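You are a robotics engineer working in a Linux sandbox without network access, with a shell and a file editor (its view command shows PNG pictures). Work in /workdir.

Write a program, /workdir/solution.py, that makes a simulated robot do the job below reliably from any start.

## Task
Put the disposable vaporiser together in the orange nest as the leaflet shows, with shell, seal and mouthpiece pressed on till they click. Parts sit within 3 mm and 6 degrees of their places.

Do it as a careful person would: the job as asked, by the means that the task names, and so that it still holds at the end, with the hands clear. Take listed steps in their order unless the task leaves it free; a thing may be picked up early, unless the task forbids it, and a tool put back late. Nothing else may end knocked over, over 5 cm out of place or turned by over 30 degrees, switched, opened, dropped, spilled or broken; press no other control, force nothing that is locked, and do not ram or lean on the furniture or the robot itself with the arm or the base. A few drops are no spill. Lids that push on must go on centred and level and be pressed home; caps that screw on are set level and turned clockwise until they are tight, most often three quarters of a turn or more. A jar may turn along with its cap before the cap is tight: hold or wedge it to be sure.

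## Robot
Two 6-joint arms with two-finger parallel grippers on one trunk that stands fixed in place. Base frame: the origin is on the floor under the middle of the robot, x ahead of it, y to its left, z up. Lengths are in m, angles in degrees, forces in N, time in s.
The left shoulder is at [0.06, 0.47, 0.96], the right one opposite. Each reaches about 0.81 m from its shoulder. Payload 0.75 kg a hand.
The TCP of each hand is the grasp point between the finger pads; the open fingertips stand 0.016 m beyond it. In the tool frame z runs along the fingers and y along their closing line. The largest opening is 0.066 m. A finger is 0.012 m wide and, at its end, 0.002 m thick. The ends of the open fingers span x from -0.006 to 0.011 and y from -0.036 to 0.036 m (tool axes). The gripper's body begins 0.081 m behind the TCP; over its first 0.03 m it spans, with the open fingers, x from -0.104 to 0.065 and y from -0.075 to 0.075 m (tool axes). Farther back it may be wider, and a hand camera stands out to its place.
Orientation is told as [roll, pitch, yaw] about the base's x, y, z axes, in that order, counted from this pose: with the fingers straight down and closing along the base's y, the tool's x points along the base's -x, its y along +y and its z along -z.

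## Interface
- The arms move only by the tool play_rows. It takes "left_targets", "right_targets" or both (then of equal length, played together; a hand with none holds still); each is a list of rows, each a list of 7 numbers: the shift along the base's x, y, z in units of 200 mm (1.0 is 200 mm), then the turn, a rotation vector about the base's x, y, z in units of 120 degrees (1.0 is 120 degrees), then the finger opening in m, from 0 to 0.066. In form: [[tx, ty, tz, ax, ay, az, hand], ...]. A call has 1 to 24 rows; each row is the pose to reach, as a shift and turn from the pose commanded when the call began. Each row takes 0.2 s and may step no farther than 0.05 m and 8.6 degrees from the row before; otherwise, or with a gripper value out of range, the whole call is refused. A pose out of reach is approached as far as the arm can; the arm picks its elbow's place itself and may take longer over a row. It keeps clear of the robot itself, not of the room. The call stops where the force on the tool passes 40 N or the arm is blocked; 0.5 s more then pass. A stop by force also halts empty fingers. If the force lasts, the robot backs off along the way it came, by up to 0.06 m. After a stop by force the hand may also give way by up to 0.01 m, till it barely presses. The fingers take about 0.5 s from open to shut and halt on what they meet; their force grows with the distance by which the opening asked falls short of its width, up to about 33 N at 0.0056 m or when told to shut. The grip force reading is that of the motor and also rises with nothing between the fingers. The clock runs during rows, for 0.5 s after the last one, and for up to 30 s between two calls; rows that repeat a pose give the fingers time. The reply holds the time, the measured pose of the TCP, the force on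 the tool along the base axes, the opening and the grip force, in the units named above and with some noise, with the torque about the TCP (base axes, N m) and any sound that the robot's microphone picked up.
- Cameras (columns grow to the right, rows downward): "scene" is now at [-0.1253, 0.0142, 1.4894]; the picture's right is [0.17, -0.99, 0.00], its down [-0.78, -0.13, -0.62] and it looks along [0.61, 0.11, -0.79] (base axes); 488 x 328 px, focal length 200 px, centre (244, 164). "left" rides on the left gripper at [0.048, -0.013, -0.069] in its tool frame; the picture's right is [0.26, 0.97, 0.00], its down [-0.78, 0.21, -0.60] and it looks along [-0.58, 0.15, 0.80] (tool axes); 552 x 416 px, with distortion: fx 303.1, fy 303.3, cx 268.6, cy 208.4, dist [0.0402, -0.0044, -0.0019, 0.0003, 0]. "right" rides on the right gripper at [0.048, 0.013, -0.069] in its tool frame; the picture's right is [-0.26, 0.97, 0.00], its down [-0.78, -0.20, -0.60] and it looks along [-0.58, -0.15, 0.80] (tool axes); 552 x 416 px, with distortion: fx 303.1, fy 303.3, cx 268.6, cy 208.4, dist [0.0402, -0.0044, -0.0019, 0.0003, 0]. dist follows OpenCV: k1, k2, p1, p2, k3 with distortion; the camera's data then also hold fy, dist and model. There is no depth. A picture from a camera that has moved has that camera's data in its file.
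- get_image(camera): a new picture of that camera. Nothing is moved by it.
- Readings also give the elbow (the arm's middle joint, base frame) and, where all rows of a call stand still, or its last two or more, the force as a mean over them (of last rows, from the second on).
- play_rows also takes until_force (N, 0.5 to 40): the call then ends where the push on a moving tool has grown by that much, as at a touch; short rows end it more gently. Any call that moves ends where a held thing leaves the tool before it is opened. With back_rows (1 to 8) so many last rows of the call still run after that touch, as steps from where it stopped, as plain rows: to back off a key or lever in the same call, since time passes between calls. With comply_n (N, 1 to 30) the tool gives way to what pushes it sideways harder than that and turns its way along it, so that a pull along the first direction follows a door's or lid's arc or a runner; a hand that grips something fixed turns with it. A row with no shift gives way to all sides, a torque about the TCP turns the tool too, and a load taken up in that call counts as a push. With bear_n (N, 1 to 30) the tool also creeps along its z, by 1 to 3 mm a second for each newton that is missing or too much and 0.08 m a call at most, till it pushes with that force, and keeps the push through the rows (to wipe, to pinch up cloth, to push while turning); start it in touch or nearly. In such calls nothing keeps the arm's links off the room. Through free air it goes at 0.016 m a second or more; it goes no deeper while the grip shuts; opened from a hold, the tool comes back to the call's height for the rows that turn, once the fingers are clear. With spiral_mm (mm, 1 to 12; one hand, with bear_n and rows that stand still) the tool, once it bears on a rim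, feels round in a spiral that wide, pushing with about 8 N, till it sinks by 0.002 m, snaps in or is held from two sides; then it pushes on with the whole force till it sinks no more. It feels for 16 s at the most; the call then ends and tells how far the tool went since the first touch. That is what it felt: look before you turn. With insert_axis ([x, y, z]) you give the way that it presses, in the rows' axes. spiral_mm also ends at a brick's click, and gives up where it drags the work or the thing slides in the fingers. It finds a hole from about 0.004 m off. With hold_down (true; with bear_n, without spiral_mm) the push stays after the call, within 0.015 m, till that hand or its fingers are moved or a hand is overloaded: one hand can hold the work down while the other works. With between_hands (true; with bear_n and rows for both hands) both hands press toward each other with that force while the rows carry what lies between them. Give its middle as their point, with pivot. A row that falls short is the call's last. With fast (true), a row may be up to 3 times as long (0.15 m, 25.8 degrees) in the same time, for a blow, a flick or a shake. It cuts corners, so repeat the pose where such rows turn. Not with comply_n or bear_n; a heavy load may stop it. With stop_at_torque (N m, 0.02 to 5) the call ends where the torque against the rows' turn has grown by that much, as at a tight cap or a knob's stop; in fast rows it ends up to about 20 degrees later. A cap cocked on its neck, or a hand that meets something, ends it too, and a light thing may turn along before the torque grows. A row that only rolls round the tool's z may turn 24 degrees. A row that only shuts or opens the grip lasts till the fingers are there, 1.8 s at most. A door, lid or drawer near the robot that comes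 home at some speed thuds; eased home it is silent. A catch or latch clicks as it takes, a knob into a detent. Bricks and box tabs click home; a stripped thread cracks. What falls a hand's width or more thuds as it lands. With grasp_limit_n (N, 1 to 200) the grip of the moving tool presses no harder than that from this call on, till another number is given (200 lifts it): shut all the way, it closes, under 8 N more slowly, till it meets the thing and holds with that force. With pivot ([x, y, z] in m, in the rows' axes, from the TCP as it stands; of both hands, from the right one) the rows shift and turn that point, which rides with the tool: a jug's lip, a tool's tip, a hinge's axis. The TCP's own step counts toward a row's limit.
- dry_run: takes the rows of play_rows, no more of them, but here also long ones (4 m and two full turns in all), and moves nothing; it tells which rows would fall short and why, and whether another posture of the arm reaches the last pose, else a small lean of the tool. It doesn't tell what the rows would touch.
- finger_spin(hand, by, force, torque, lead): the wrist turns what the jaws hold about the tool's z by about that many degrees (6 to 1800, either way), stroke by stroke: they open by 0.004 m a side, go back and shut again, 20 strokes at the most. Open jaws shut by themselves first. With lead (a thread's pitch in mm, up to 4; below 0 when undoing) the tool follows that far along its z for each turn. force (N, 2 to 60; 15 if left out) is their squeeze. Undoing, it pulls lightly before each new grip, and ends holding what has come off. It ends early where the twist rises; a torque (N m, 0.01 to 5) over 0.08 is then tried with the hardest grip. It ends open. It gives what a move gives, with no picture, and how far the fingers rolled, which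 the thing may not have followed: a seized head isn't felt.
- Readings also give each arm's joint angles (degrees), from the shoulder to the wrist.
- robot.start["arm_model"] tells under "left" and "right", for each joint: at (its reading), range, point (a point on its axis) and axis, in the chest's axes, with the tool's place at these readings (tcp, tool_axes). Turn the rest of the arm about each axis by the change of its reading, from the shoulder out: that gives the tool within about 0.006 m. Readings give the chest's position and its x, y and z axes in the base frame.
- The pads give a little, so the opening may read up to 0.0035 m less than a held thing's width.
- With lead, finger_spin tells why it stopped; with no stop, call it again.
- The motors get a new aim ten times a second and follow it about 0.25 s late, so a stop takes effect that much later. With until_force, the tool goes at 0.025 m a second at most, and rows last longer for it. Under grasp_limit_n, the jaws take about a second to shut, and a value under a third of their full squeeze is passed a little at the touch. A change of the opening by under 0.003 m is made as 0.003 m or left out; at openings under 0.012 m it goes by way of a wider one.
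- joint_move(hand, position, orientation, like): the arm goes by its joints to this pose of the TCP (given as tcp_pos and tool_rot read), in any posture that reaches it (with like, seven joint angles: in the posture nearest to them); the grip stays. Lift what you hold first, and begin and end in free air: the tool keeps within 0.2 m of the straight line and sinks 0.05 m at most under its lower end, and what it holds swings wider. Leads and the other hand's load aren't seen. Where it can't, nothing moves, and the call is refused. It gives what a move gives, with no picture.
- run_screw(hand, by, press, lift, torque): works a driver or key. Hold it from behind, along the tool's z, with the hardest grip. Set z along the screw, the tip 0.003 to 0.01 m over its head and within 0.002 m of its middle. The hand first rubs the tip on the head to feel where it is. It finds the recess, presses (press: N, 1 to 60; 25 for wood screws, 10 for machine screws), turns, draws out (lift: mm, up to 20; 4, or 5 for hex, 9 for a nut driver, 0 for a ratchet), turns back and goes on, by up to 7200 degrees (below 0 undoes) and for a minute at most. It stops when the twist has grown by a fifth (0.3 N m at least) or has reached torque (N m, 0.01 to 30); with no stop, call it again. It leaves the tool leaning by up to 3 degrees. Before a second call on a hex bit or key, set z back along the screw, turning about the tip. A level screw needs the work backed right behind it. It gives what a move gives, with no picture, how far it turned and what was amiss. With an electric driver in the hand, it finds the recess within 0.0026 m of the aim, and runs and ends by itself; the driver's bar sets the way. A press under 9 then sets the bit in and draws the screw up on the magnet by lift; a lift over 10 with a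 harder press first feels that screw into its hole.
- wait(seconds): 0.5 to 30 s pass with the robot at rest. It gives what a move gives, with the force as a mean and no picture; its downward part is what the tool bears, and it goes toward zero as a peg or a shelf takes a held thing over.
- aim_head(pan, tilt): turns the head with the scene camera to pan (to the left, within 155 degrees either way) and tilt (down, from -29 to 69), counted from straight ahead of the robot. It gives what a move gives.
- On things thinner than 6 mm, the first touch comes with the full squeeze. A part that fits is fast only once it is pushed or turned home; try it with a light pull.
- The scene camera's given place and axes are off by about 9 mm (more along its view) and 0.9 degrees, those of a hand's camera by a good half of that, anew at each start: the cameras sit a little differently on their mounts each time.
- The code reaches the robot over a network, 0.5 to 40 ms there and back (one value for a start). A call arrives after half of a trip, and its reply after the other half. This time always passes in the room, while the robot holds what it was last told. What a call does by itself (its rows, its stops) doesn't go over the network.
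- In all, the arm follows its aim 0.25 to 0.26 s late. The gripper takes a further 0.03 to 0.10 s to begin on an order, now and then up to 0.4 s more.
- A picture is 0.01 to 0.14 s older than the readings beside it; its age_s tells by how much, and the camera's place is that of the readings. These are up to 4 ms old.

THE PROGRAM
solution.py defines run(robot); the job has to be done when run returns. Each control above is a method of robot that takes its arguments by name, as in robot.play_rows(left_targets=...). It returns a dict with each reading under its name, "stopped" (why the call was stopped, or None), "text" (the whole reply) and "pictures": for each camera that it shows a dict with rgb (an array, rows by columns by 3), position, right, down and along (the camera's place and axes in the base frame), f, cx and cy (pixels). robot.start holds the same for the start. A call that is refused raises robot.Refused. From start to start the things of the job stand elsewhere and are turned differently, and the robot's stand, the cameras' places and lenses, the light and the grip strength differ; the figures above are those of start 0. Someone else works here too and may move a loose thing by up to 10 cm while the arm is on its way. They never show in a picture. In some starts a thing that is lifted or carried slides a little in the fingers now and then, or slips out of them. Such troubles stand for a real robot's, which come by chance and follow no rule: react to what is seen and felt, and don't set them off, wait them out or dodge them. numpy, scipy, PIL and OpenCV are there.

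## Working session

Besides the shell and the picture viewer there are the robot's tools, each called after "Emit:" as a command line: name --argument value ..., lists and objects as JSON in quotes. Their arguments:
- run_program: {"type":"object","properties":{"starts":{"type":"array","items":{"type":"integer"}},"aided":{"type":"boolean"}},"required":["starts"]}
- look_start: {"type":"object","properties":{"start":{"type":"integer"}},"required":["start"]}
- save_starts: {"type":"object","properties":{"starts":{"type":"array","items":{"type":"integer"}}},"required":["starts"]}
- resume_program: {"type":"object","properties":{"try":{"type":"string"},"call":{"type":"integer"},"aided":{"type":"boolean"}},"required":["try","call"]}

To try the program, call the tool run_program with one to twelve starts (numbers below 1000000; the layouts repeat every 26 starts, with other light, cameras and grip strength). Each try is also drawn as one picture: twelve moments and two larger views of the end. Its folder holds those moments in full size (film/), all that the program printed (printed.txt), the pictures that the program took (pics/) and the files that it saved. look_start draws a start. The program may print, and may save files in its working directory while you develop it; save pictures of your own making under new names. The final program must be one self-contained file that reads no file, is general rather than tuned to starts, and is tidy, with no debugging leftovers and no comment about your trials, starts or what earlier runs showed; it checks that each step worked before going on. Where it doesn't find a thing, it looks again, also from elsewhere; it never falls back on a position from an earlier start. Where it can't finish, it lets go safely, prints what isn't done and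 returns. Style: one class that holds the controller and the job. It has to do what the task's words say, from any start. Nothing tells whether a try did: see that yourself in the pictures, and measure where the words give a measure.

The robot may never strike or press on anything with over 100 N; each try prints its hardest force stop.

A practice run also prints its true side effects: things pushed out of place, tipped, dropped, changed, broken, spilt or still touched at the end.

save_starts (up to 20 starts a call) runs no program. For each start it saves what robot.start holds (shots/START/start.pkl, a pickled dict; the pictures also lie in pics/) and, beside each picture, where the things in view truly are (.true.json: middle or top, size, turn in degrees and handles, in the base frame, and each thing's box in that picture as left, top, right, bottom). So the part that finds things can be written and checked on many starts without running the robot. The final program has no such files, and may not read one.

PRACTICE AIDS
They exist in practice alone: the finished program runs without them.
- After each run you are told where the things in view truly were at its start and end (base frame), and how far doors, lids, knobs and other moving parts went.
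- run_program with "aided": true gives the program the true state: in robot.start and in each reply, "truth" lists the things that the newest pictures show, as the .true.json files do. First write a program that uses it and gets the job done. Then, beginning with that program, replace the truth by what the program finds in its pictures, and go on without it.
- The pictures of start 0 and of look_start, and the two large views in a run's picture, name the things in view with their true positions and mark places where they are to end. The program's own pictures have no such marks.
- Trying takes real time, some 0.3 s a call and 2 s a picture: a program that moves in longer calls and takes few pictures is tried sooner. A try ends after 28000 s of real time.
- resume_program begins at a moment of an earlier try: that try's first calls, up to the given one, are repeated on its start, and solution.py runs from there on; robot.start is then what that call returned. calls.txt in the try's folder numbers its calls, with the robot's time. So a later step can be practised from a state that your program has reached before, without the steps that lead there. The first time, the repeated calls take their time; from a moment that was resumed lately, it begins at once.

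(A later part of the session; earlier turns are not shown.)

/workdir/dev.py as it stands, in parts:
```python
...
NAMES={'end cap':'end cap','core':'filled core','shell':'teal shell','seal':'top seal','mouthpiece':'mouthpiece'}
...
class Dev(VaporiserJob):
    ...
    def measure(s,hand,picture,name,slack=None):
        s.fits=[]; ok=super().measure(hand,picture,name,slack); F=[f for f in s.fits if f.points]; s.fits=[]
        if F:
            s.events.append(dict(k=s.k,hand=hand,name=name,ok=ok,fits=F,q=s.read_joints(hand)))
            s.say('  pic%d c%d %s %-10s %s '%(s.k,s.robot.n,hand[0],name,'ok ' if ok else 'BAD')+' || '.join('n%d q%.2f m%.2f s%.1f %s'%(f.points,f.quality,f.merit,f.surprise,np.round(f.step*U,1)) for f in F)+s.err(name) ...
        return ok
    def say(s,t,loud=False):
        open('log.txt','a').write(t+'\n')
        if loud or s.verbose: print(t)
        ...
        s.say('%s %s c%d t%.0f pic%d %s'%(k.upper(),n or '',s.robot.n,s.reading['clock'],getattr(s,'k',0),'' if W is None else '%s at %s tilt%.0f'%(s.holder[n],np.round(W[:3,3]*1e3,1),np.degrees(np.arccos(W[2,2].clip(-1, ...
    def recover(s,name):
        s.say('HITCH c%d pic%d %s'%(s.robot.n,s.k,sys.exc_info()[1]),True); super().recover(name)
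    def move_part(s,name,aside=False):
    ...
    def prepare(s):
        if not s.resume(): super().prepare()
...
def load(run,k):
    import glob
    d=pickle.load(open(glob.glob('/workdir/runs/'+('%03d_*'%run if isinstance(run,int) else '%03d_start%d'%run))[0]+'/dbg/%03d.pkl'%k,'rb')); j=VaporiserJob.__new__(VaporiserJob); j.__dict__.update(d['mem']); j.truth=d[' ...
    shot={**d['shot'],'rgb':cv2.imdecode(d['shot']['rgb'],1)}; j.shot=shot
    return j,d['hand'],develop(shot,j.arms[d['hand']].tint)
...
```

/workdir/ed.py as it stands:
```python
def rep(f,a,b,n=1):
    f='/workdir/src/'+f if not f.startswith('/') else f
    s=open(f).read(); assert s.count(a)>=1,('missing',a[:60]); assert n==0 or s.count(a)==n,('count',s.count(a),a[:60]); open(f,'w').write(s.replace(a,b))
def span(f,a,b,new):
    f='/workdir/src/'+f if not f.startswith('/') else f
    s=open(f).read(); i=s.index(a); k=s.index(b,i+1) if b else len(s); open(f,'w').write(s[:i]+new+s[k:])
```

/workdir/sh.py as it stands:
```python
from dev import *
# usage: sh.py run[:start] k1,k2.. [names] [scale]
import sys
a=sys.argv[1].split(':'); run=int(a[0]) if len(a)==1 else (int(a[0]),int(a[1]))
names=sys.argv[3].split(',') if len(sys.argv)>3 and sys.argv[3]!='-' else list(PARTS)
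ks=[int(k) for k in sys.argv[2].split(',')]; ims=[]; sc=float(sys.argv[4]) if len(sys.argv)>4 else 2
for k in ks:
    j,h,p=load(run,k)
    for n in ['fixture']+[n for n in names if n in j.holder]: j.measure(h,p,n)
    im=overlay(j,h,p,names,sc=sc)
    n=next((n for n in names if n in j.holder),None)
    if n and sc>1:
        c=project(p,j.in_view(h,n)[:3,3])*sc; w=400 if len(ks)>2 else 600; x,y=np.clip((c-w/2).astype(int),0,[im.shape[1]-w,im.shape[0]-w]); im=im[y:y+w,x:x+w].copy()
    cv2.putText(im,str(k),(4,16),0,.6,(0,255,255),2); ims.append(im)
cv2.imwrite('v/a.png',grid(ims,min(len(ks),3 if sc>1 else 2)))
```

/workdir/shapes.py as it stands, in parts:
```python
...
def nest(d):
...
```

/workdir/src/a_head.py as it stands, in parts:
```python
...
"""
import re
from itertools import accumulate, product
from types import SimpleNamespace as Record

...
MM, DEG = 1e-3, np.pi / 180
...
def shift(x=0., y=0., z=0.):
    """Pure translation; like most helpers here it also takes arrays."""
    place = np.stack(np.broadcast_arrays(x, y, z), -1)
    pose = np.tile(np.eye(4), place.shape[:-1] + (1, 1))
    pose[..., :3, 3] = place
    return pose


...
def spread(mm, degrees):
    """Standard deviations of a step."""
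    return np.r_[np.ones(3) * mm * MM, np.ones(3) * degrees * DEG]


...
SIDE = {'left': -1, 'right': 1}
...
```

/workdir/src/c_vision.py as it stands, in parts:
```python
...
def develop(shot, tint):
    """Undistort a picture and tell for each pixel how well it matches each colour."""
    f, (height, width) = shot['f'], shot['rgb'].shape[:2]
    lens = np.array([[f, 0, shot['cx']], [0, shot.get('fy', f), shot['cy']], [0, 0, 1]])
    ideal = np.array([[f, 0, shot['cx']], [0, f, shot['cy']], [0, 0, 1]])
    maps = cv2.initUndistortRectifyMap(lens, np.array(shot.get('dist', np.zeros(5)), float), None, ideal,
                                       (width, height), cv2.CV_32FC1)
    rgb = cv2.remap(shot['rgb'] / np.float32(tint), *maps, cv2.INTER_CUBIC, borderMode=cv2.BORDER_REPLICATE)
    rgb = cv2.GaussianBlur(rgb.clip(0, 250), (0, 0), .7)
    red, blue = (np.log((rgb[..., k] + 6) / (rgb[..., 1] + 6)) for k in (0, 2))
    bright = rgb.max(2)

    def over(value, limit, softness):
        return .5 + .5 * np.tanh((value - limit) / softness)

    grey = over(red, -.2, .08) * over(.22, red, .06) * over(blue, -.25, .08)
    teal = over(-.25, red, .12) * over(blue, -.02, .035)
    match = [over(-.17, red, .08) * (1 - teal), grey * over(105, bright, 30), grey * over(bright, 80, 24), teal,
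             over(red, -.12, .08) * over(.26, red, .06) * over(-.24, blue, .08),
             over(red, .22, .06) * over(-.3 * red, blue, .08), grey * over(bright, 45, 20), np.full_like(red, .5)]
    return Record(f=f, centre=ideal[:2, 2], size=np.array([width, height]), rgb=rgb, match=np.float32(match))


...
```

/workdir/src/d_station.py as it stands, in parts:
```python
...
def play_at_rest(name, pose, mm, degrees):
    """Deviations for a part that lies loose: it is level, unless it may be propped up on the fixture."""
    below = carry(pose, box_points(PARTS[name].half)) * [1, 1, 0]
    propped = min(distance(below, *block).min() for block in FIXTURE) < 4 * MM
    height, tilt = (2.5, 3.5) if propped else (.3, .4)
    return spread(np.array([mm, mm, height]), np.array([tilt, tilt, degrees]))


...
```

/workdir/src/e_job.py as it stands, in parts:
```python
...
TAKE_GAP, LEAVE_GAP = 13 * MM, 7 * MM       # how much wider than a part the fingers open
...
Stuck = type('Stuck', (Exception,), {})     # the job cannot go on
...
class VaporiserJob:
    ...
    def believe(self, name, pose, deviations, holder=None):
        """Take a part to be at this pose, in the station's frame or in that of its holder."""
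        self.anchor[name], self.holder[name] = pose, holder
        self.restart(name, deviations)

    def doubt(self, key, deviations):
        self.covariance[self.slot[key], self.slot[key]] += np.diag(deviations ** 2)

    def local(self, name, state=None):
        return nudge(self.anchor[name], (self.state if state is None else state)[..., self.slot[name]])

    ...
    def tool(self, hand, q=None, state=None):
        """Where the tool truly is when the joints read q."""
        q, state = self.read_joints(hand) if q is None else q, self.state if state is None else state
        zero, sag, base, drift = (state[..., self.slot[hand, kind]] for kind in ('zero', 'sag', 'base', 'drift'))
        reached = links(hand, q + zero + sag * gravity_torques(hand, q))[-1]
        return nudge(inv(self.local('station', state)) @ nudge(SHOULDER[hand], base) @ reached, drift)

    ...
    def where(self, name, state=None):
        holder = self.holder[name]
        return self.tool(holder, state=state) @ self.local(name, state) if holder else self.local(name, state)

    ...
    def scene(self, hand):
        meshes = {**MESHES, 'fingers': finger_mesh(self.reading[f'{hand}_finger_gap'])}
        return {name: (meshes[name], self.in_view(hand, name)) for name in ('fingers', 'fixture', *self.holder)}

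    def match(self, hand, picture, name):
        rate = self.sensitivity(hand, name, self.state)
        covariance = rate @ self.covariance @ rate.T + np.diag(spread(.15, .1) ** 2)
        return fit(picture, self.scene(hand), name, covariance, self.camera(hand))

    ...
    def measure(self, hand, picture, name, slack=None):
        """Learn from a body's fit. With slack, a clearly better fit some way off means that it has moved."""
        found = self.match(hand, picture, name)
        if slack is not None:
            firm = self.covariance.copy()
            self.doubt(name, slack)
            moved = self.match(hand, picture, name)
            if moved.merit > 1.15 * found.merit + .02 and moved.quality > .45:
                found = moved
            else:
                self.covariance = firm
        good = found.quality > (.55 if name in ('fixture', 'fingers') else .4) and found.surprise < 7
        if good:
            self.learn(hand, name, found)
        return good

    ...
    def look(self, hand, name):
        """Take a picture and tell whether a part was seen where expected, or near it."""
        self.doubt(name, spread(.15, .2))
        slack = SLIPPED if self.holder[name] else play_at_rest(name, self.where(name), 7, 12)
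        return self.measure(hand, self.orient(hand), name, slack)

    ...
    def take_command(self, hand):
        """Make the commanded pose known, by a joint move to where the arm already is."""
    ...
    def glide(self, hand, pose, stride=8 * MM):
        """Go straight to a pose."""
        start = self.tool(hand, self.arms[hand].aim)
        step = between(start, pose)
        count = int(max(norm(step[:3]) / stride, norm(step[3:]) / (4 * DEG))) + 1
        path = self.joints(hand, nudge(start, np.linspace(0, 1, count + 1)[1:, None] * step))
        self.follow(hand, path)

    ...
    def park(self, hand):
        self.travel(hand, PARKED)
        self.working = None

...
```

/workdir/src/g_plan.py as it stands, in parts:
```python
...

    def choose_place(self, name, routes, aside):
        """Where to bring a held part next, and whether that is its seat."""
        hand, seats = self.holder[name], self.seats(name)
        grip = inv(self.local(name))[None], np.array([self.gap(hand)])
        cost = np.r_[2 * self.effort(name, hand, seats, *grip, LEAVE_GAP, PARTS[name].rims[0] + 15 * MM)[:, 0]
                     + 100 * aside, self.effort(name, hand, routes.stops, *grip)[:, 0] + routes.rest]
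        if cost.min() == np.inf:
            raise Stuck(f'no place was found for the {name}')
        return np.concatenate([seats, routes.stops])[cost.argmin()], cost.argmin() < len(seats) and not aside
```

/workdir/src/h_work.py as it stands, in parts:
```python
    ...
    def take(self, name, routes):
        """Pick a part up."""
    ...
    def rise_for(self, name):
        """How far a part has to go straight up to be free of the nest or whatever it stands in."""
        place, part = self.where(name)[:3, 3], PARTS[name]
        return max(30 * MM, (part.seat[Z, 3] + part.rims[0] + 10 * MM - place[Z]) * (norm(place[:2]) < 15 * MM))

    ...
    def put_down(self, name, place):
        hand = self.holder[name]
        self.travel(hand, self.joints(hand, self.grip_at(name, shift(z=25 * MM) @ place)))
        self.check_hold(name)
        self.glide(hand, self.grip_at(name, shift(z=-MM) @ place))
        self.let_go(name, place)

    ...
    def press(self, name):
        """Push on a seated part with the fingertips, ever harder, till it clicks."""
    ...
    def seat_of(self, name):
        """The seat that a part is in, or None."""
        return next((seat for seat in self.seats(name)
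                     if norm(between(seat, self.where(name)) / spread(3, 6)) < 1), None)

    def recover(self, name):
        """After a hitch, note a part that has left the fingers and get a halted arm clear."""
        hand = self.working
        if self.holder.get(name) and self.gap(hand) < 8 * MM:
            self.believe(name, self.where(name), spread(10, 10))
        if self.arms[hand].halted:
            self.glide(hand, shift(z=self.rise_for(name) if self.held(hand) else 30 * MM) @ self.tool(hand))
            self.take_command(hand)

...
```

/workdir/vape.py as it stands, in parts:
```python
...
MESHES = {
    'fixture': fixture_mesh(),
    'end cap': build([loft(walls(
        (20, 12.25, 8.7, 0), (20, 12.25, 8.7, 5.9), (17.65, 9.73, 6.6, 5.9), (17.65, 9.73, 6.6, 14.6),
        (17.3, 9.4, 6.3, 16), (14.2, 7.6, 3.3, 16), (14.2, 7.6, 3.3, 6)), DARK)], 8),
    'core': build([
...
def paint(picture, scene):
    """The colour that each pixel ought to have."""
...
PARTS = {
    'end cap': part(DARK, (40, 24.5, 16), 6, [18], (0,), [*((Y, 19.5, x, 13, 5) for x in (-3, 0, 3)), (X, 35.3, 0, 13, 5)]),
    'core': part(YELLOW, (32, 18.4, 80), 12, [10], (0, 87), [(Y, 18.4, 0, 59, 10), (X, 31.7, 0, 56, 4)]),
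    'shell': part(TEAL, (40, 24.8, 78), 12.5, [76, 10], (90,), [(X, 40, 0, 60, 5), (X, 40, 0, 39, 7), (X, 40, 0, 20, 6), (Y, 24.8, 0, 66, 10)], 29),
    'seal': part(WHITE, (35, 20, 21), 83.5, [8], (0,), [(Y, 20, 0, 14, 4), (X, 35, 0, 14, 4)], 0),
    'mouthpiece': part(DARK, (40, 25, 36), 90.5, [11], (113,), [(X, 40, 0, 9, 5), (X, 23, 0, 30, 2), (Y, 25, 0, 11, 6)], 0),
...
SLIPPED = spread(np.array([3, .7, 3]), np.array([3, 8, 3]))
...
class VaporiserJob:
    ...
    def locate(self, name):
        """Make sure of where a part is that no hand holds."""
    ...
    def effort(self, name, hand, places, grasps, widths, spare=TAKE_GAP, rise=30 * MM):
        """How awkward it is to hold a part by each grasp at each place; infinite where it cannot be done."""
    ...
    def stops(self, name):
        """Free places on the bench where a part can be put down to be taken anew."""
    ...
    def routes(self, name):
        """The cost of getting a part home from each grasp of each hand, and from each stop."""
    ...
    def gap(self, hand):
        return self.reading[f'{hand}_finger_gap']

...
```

View /workdir/v/a.png

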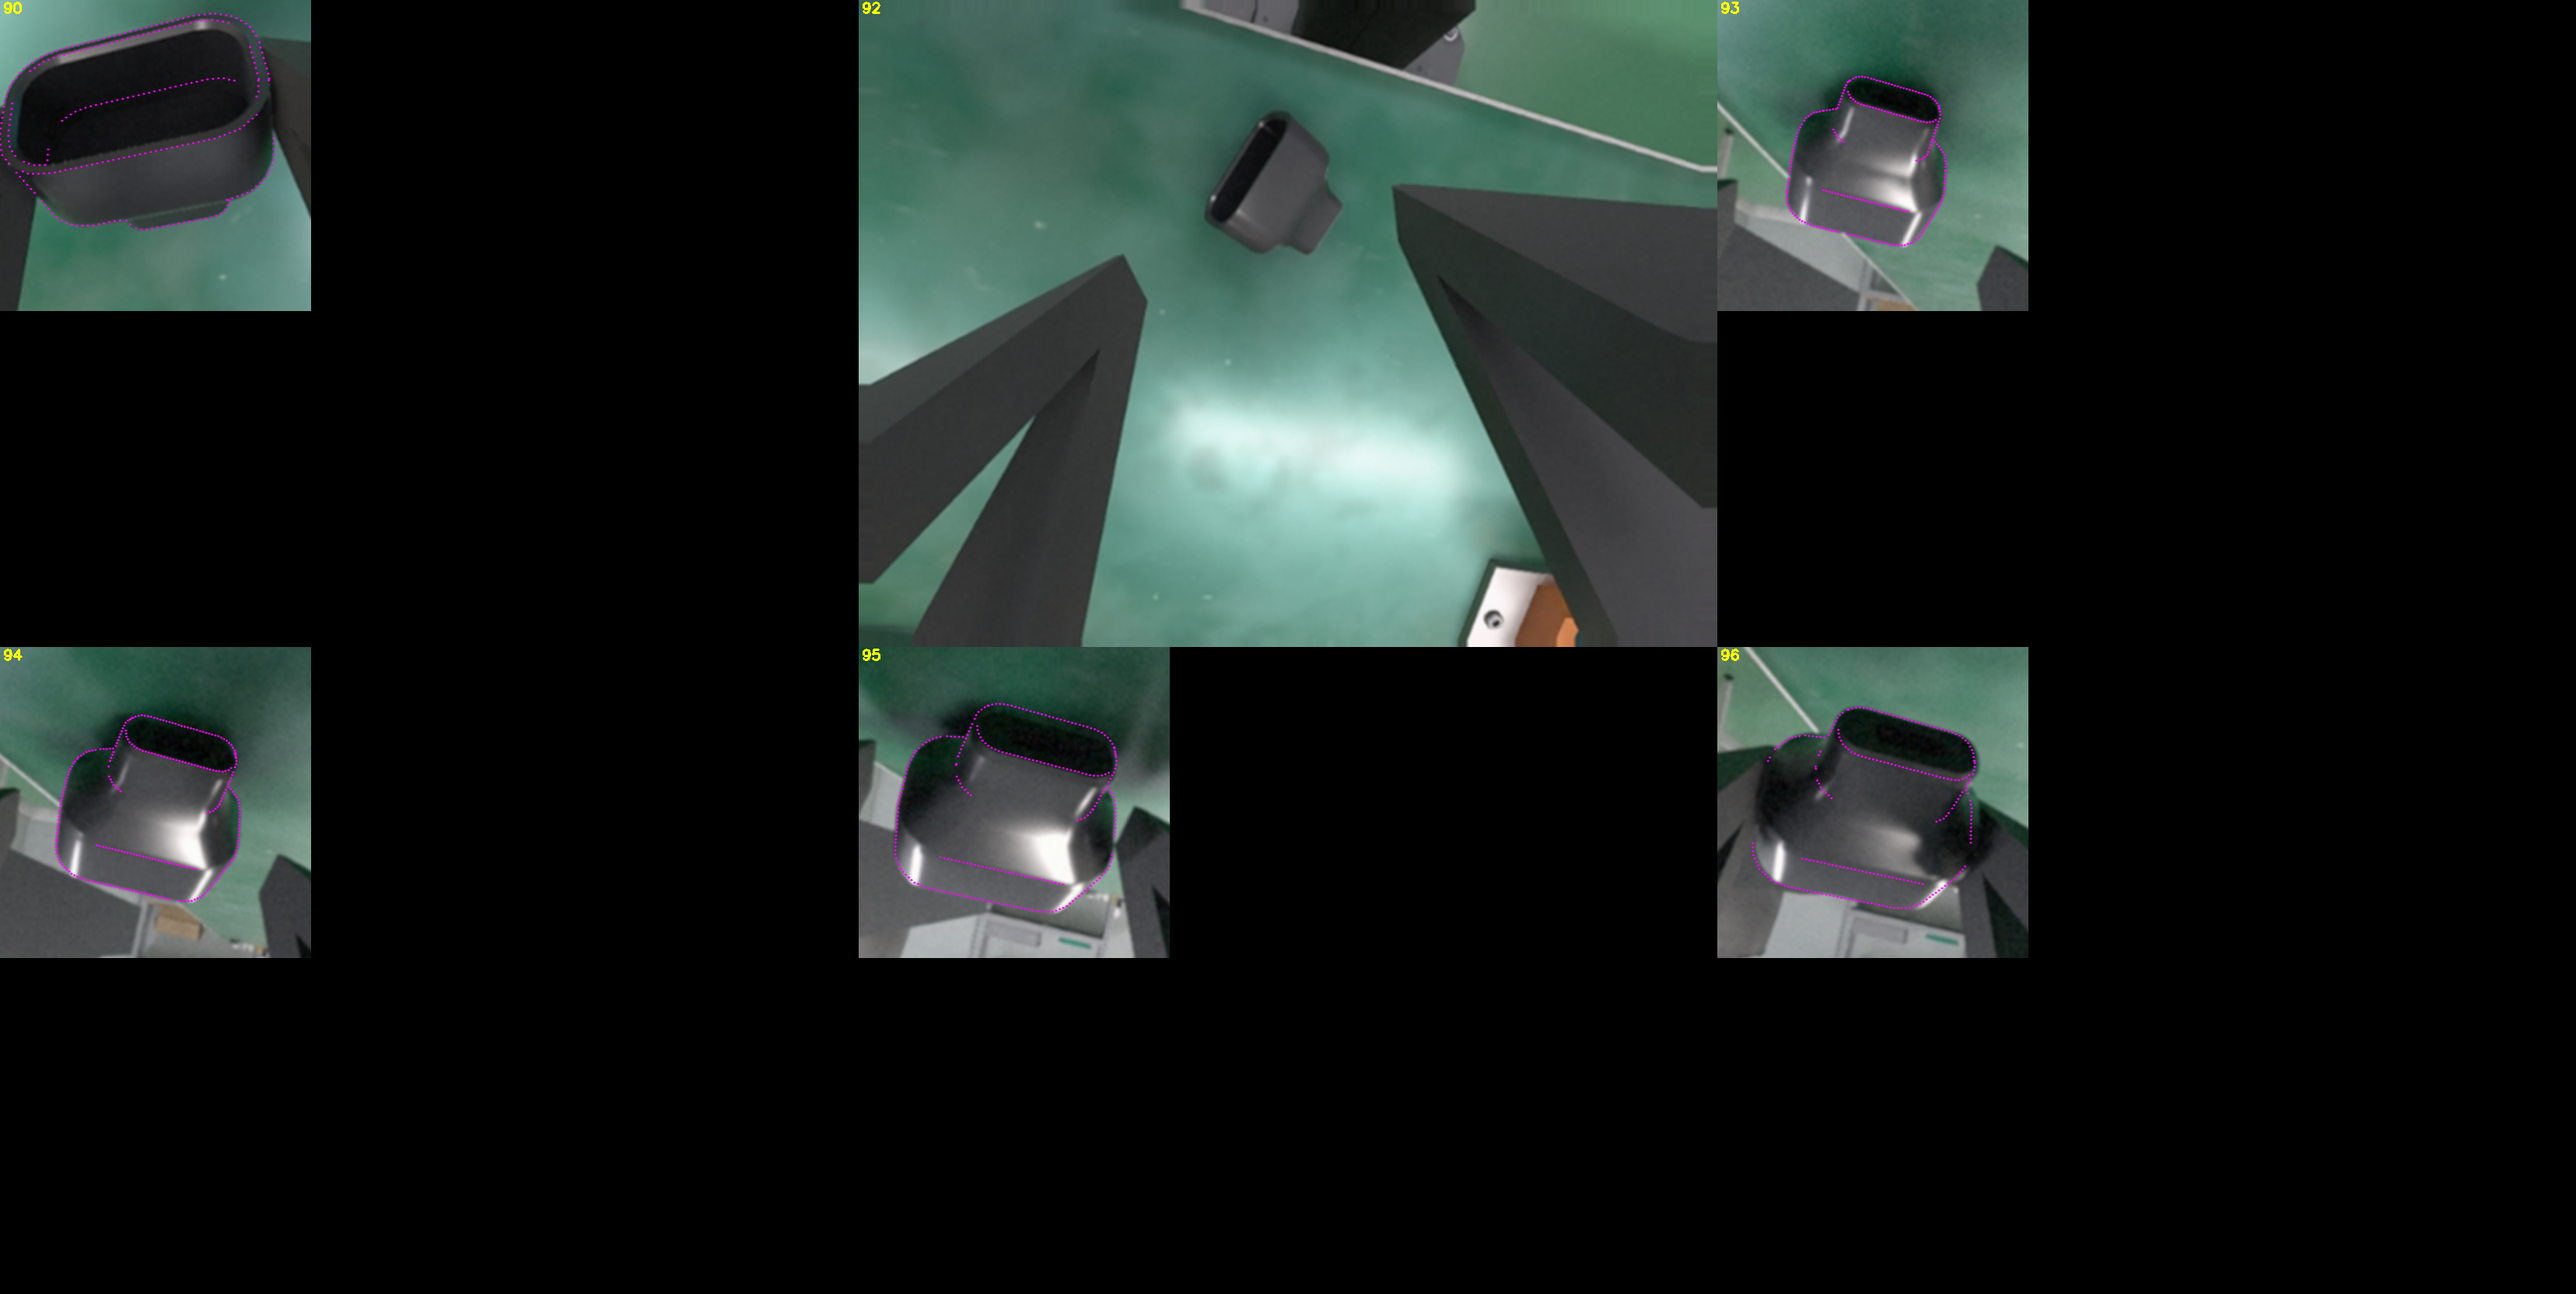

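```bash
cd /workdir && export OMP_NUM_THREADS=1 OPENBLAS_NUM_THREADS=1 && cat > t11.py <<'E'
from dev import *
j,h,p=load((21,21),55); n='shell'
r=j.routes(n); print('stops',len(r.stops),np.isfinite(r.rest).sum(), np.unique(np.round(r.stops[:,:2,3]*1e3),axis=0).tolist())
j,h,p=load((21,21),56); j.look.__func__
j.measure(h,p,n,SLIPPED)
print(np.round(j.local(n),3), j.gap(h))
g=inv(j.local(n))[None]
P=r.stops@g[0]; print('ZZ',P[0,2,2],'ZY',P[0,2,1])
print(j.effort(n,h,r.stops,g,np.array([j.gap(h)])).min())
print(j.where(n))
E
python t11.py; python sh.py 21:21 55,56 shell 1
```

```text
stops 162 162 [[-150.0, 0.0], [-150.0, 80.0], [-150.0, 180.0], [-150.0, 260.0], [-115.0, -60.0], [-80.0, 0.0], [-80.0, 80.0], [-80.0, 180.0], [-80.0, 260.0]]
[[ 0.08  0.39  0.92  0.  ]
 [-0.99  0.13  0.04 -0.  ]
 [-0.1  -0.91  0.4   0.01]
 [ 0.    0.    0.    1.  ]] 0.0393
ZZ -0.9119575161975008 ZY 0.12992455931905839
inf
[[ 0.78  0.02  0.63  0.04]
 [ 0.63 -0.06 -0.78  0.14]
 [ 0.02  1.   -0.06  0.05]
 [ 0.    0.    0.    1.  ]]
```

View /workdir/v/a.png

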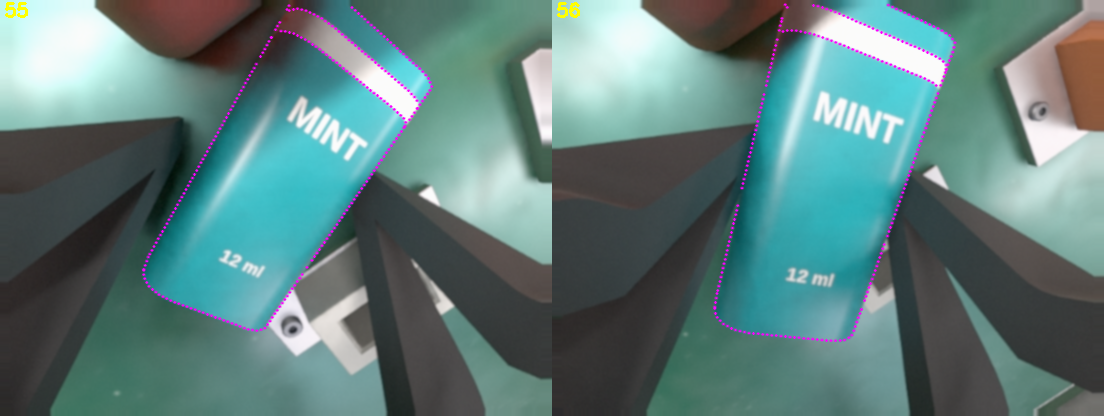

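```bash
cd /workdir && export OMP_NUM_THREADS=1 OPENBLAS_NUM_THREADS=1 && ls runs | tail -12 | tr '\n' ' ' && cat > t12.py <<'E'
from dev import *
import glob
A=[];B=[]
for d in sorted(glob.glob('runs/0[12][0-9]_*')):
    if not os.path.exists(d+'/events.pkl'): continue
    r=(int(d[5:8]),int(d.split('start')[1]))
    if r[0]<18: continue
    for e in pickle.load(open(d+'/events.pkl','rb')):
        if e['name'] in('mouthpiece','end cap'):
            try: j,h,p=load(r,e['k'])
            except Exception as x: continue
            n=e['name']; f=e['fits'][0]
            if not hasattr(f,'pose'): continue
            sc=j.scene(h); sc[n]=(MESHES[n],f.pose)
            m=paint(p,{n:sc[n]})>0; o=cv2.dilate(paint(p,{k:v for k,v in sc.items() if k!=n}),np.ones((5,5)))>0
            k=lambda m,a: cv2.dilate(np.uint8(m),np.ones((a,a)))>0
            i=k(~m,9)&~k(~m,5)&~o; u=k(m,9)&~k(m,5)&~o
            A.append(p.rgb[i][::3]); B.append(p.rgb[u][::3])
A=np.vstack(A);B=np.vstack(B); print(len(A),len(B))
pickle.dump((A,B),open('v/dark.pkl','wb'))
gb=[0,5,10,15,20,30,40,60,80,110,150,260]; rb=np.arange(-1.3,.31,.15)
f=lambda P:np.histogram2d(P[:,1],np.log((P[:,0]+6)/(P[:,1]+6)).clip(-1.29,.19),[gb,rb])[0]/len(P)*1000
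a,b=f(A),f(B); print('      ',' '.join('%7.2f'%x for x in rb[:-1]))
for g,x,y in zip(gb,a,b): print('%4d  '%g,' '.join('%3d/%-3d'%(u,v) for u,v in zip(x,y)))
E
python t12.py
```

```text
014_start8 015_start8 016_start8 017_start8 018_start8 019_start21 019_start25 019_start3 019_start9 020_start9 021_start21 021_start9 24154 29460
         -1.30   -1.15   -1.00   -0.85   -0.70   -0.55   -0.40   -0.25   -0.10    0.05
   0     0/0     0/0     0/0     0/0     0/0     0/0     1/0     0/0     0/0     0/0  
   5     0/0     0/0     0/0     1/0     1/0     2/0     2/0     1/0     0/0     0/0  
  10     0/0     0/0     0/0     0/0     1/0     1/0     1/0     0/0     0/0     0/0  
  15     0/0     0/0     0/0     0/1     0/0     2/0     2/0     1/0     1/0     0/0  
  20     0/0     0/0     0/0     1/0     2/0     3/0     8/0    24/0    30/0     0/0  
  30     0/0     0/1     0/1     0/0     0/1     5/1    17/0    34/0   104/0     0/0  
  40     0/0     0/1     0/2     0/11    0/28    2/6    32/1    65/0   191/4     2/0  
  60     0/0     0/0     0/0     0/3     0/32    3/21   46/1    10/0   127/2     4/0  
  80     0/0     0/0     0/0     0/0     0/72   12/81   32/9     4/0   170/1     0/0  
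 110     0/0     0/0     0/0     0/0     0/45    0/271   0/33    2/0    18/5     0/0  
 150     0/0     0/0     0/0     0/0     0/0     0/153   0/158   0/24    2/2     0/0  
```

```bash
cd /workdir && export OMP_NUM_THREADS=1 OPENBLAS_NUM_THREADS=1 && cat ed.py && cat > e1.py <<'E'
from ed import *
rep('c_vision.py',"grey * over(105, bright, 30), grey * over(bright, 80, 24), teal,","dark, grey * over(bright, 80, 24), teal,")
rep('c_vision.py',"    teal = over(-.25, red, .12)","    dark = over(21, np.ptp(rgb, axis=2), 8) * over(115, bright, 30)\n    teal = over(-.25, red, .12)")
rep('e_job.py',"if moved.merit > 1.15 * found.merit + .02 and moved.quality > .45:","if moved.merit > max(1.15 * found.merit + .02, .27) and moved.quality > .55:")
span('g_plan.py',"    def choose_place(",None,'''    def choose_place(self, name, routes, aside):
        """Where to bring a held part next, and whether that is its seat; at need it is let go a little high."""
        hand, seats, options = self.holder[name], self.seats(name), []
        grip = inv(self.local(name))[None], np.array([self.gap(hand)])
        for spare in np.array([0, 2, 4, 7, 11]) * MM:
            cost = self.effort(name, hand, shift(z=spare) @ routes.stops, *grip)[:, 0] + routes.rest.clip(max=60)
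            options.append((cost.min() + spare / MM, shift(z=spare) @ routes.stops[cost.argmin()], False))
            if spare < 3 * MM and not aside:
                cost = self.effort(name, hand, shift(z=spare) @ seats, *grip, LEAVE_GAP, PARTS[name].rims[0] + 15 * MM)
                options.append((2 * cost.min() + spare / MM, seats[cost.argmin()], True))
        cost, *choice = min(options, key=lambda option: option[0])
        if cost == np.inf:
            raise Stuck(f'no place was found for the {name}')
        return choice
''')
span('h_work.py',"    def recover(",None,'''    def recover(self):
        """After a hitch, note a part that has left the fingers and get a halted arm clear."""
        for hand, arm in self.arms.items():
            name = self.held(hand)
            if name and self.gap(hand) < 8 * MM:
                self.believe(name, self.where(name), spread(10, 10))
            if arm.halted:
                with suppress(Hitch):
                    self.glide(hand, shift(z=self.rise_for(name) if self.held(hand) else 30 * MM) @ self.tool(hand))
                self.take_command(hand)

    def crowds_nest(self, name):
        return norm(self.where(name)[:2, 3]) < 60 * MM

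    def advance(self, name, aside):
        """Look what has become of a part and make the next move with it; True when none is left."""
        if not self.holder[name]:
            self.locate(name)
            seat = self.seat_of(name)
            if aside and not self.crowds_nest(name):
                return True
            if seat is not None and PARTS[name].clicks and not self.clicked:
                return self.press(name)
            if seat is not None:
                self.believe(name, seat, spread(.5, .4))
                self.home.append(name)
                return True
        routes = self.routes(name)
        if not self.holder[name]:
            self.take(name, routes)
        place, home = self.choose_place(name, routes, aside)
        return (self.insert if home else self.put_down)(name, place)

    def move_part(self, name, aside=False):
        """Get a part home, or just aside from the nest."""
        self.clicked, hitches = False, []
        for _ in range(18):
            try:
                if self.advance(name, aside):
                    return
            except Hitch as hitch:
                hitches.append(str(hitch))
                self.recover()
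        raise Stuck(f'the {name} could not be fitted ({", ".join(dict.fromkeys(hitches))})')

    def withdraw(self):
        """Lay down whatever is still held and take the hands away."""
        for hand in SIDE:
            with suppress(Stuck, self.robot.Refused):
                self.recover()
                name = self.held(hand)
                if name:
                    self.put_down(name, self.choose_place(name, self.routes(name), aside=True)[0])
        if self.working:
            with suppress(Stuck, self.robot.Refused):
                self.park(self.working)

    def run(self):
        try:
            self.prepare()
            for name in filter(self.crowds_nest, PARTS):
                self.move_part(name, aside=True)
            for name in PARTS:
                self.move_part(name)
        except (Stuck, self.robot.Refused) as trouble:
            print(f'Stopped, as {trouble}.')
        self.withdraw()
        left = [name for name in PARTS if name not in self.home]
        print(f'Not fitted: {", ".join(left)}.' if left else 'The vaporiser is put together.')


def run(robot):
    VaporiserJob(robot).run()
''')
rep('a_head.py',"import re\n","import re\nfrom contextlib import suppress\n")
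rep('/workdir/dev.py',"""    def recover(s,name):
        s.say('HITCH c%d pic%d %s'%(s.robot.n,s.k,sys.exc_info()[1]),True); super().recover(name)""","""    def recover(s):
        if sys.exc_info()[1]: s.say('HITCH c%d pic%d %s'%(s.robot.n,s.k,sys.exc_info()[1]),True)
        super().recover()""")
E
python e1.py && ./mk.sh && cat > ev.py <<'E'
# replay part fits of logged runs with the present code: ev.py run[:start],... [names]
from dev import *
import glob
from multiprocessing import Pool
def station(r):
    t=load(r,0)[0].truth['filled core']['centre']; return shift(t[0]+.01,t[1]-.13,.76)
def error(j,n,S):
    t=j.truth[NAMES[n]]; W=j.where(n); tl=np.degrees(np.arccos(W[2,2].clip(-1,1))); dy=(np.degrees(np.arctan2(W[1,0],W[0,0]))-t['yaw']+90)%180-90
    return np.r_[(W[:3,3]-np.array(t['centre'])+S[:3,3])*1e3,dy,tl-t['tilt']]
def one(a):
    r,e,S=a; j,h,p=load(r,e['k']); n=e['name']
    if n not in j.holder or NAMES[n] not in j.truth: return None
    for m in ['fixture']+[m for m in('core','shell') if m in j.home][-1:]: j.measure(h,p,m)
    j.doubt(n,spread(.15,.2)); f=j.match(h,p,n)
    ok=j.measure(h,p,n,SLIPPED if j.holder[n] else play_at_rest(n,j.where(n),7,12))
    return r,e['k'],n,bool(j.holder[n]),ok,f.points,f.quality,f.merit,e['fits'][0].quality,e['fits'][0].merit,error(j,n,S)
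def dirs(arg):
    for a in arg.split(','):
        a=a.split(':')
        for d in sorted(glob.glob('/workdir/runs/%03d_start%s'%(int(a[0]),a[1] if len(a)>1 else '*'))): yield d,(int(a[0]),int(d.split('start')[1]))
if __name__=='__main__':
    names=sys.argv[2].split(',') if len(sys.argv)>2 else list(PARTS); jobs=[]
    for d,r in dirs(sys.argv[1]):
        S=station(r); jobs+=[(r,e,S) for e in pickle.load(open(d+'/events.pkl','rb')) if e['name'] in names and len(e['fits'])>1]
    R=[x for x in Pool(2).map(one,jobs) if x]; pickle.dump(R,open('v/ev.pkl','wb'))
    for n in names:
        for held in (0,1):
            Q=[x for x in R if x[2]==n and x[3]==held]
            if not Q: continue
            E=np.array([x[-1] for x in Q]); a=np.array([x[4:10] for x in Q],float)
            print('%-10s held%d n%d ok%.2f q%.2f(p10 %.2f; was %.2f %.2f) m%.2f(was %.2f) mean%s rms%s'%(n,held,len(Q),a[:,0].mean(),a[:,2].mean(),np.percentile(a[:,2],10),a[:,4].mean(),np.percentile(a[:,4],10),a[:,3].mean(),a[:,5].mean(),np.round(E.mean(0),1),np.round((E**2).mean(0)**.5,1)))
E
python ev.py 21 "end cap,mouthpiece"
```

```text
def rep(f,a,b,n=1):
    f='/workdir/src/'+f if not f.startswith('/') else f
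    s=open(f).read(); assert s.count(a)>=1,('missing',a[:60]); assert n==0 or s.count(a)==n,('count',s.count(a),a[:60]); open(f,'w').write(s.replace(a,b))
def span(f,a,b,new):
    f='/workdir/src/'+f if not f.startswith('/') else f
    s=open(f).read(); i=s.index(a); k=s.index(b,i+1) if b else len(s); open(f,'w').write(s[:i]+new+s[k:])
end cap    held0 n14 ok1.00 q0.74(p10 0.62; was 0.68 0.57) m0.52(was 0.48) mean[ 0.  -0.   0.5 -0.2  1.1] rms[0.5 0.2 0.7 0.4 1.2]
end cap    held1 n10 ok1.00 q0.70(p10 0.57; was 0.65 0.53) m0.39(was 0.37) mean[ 0.4  0.2  0.3 -0.2  0.1] rms[0.9 0.5 0.7 0.5 1. ]
mouthpiece held0 n6 ok1.00 q0.82(p10 0.58; was 0.72 0.43) m0.54(was 0.38) mean[ 0.2 -0.4 -0.3  0.   0.8] rms[0.4 0.5 0.3 0.  0.9]
mouthpiece held1 n3 ok1.00 q0.76(p10 0.44; was 0.75 0.57) m0.47(was 0.35) mean[-0.9 -1.7  0.2  0.6  3.3] rms[1.1 2.5 0.5 0.8 4.6]
```

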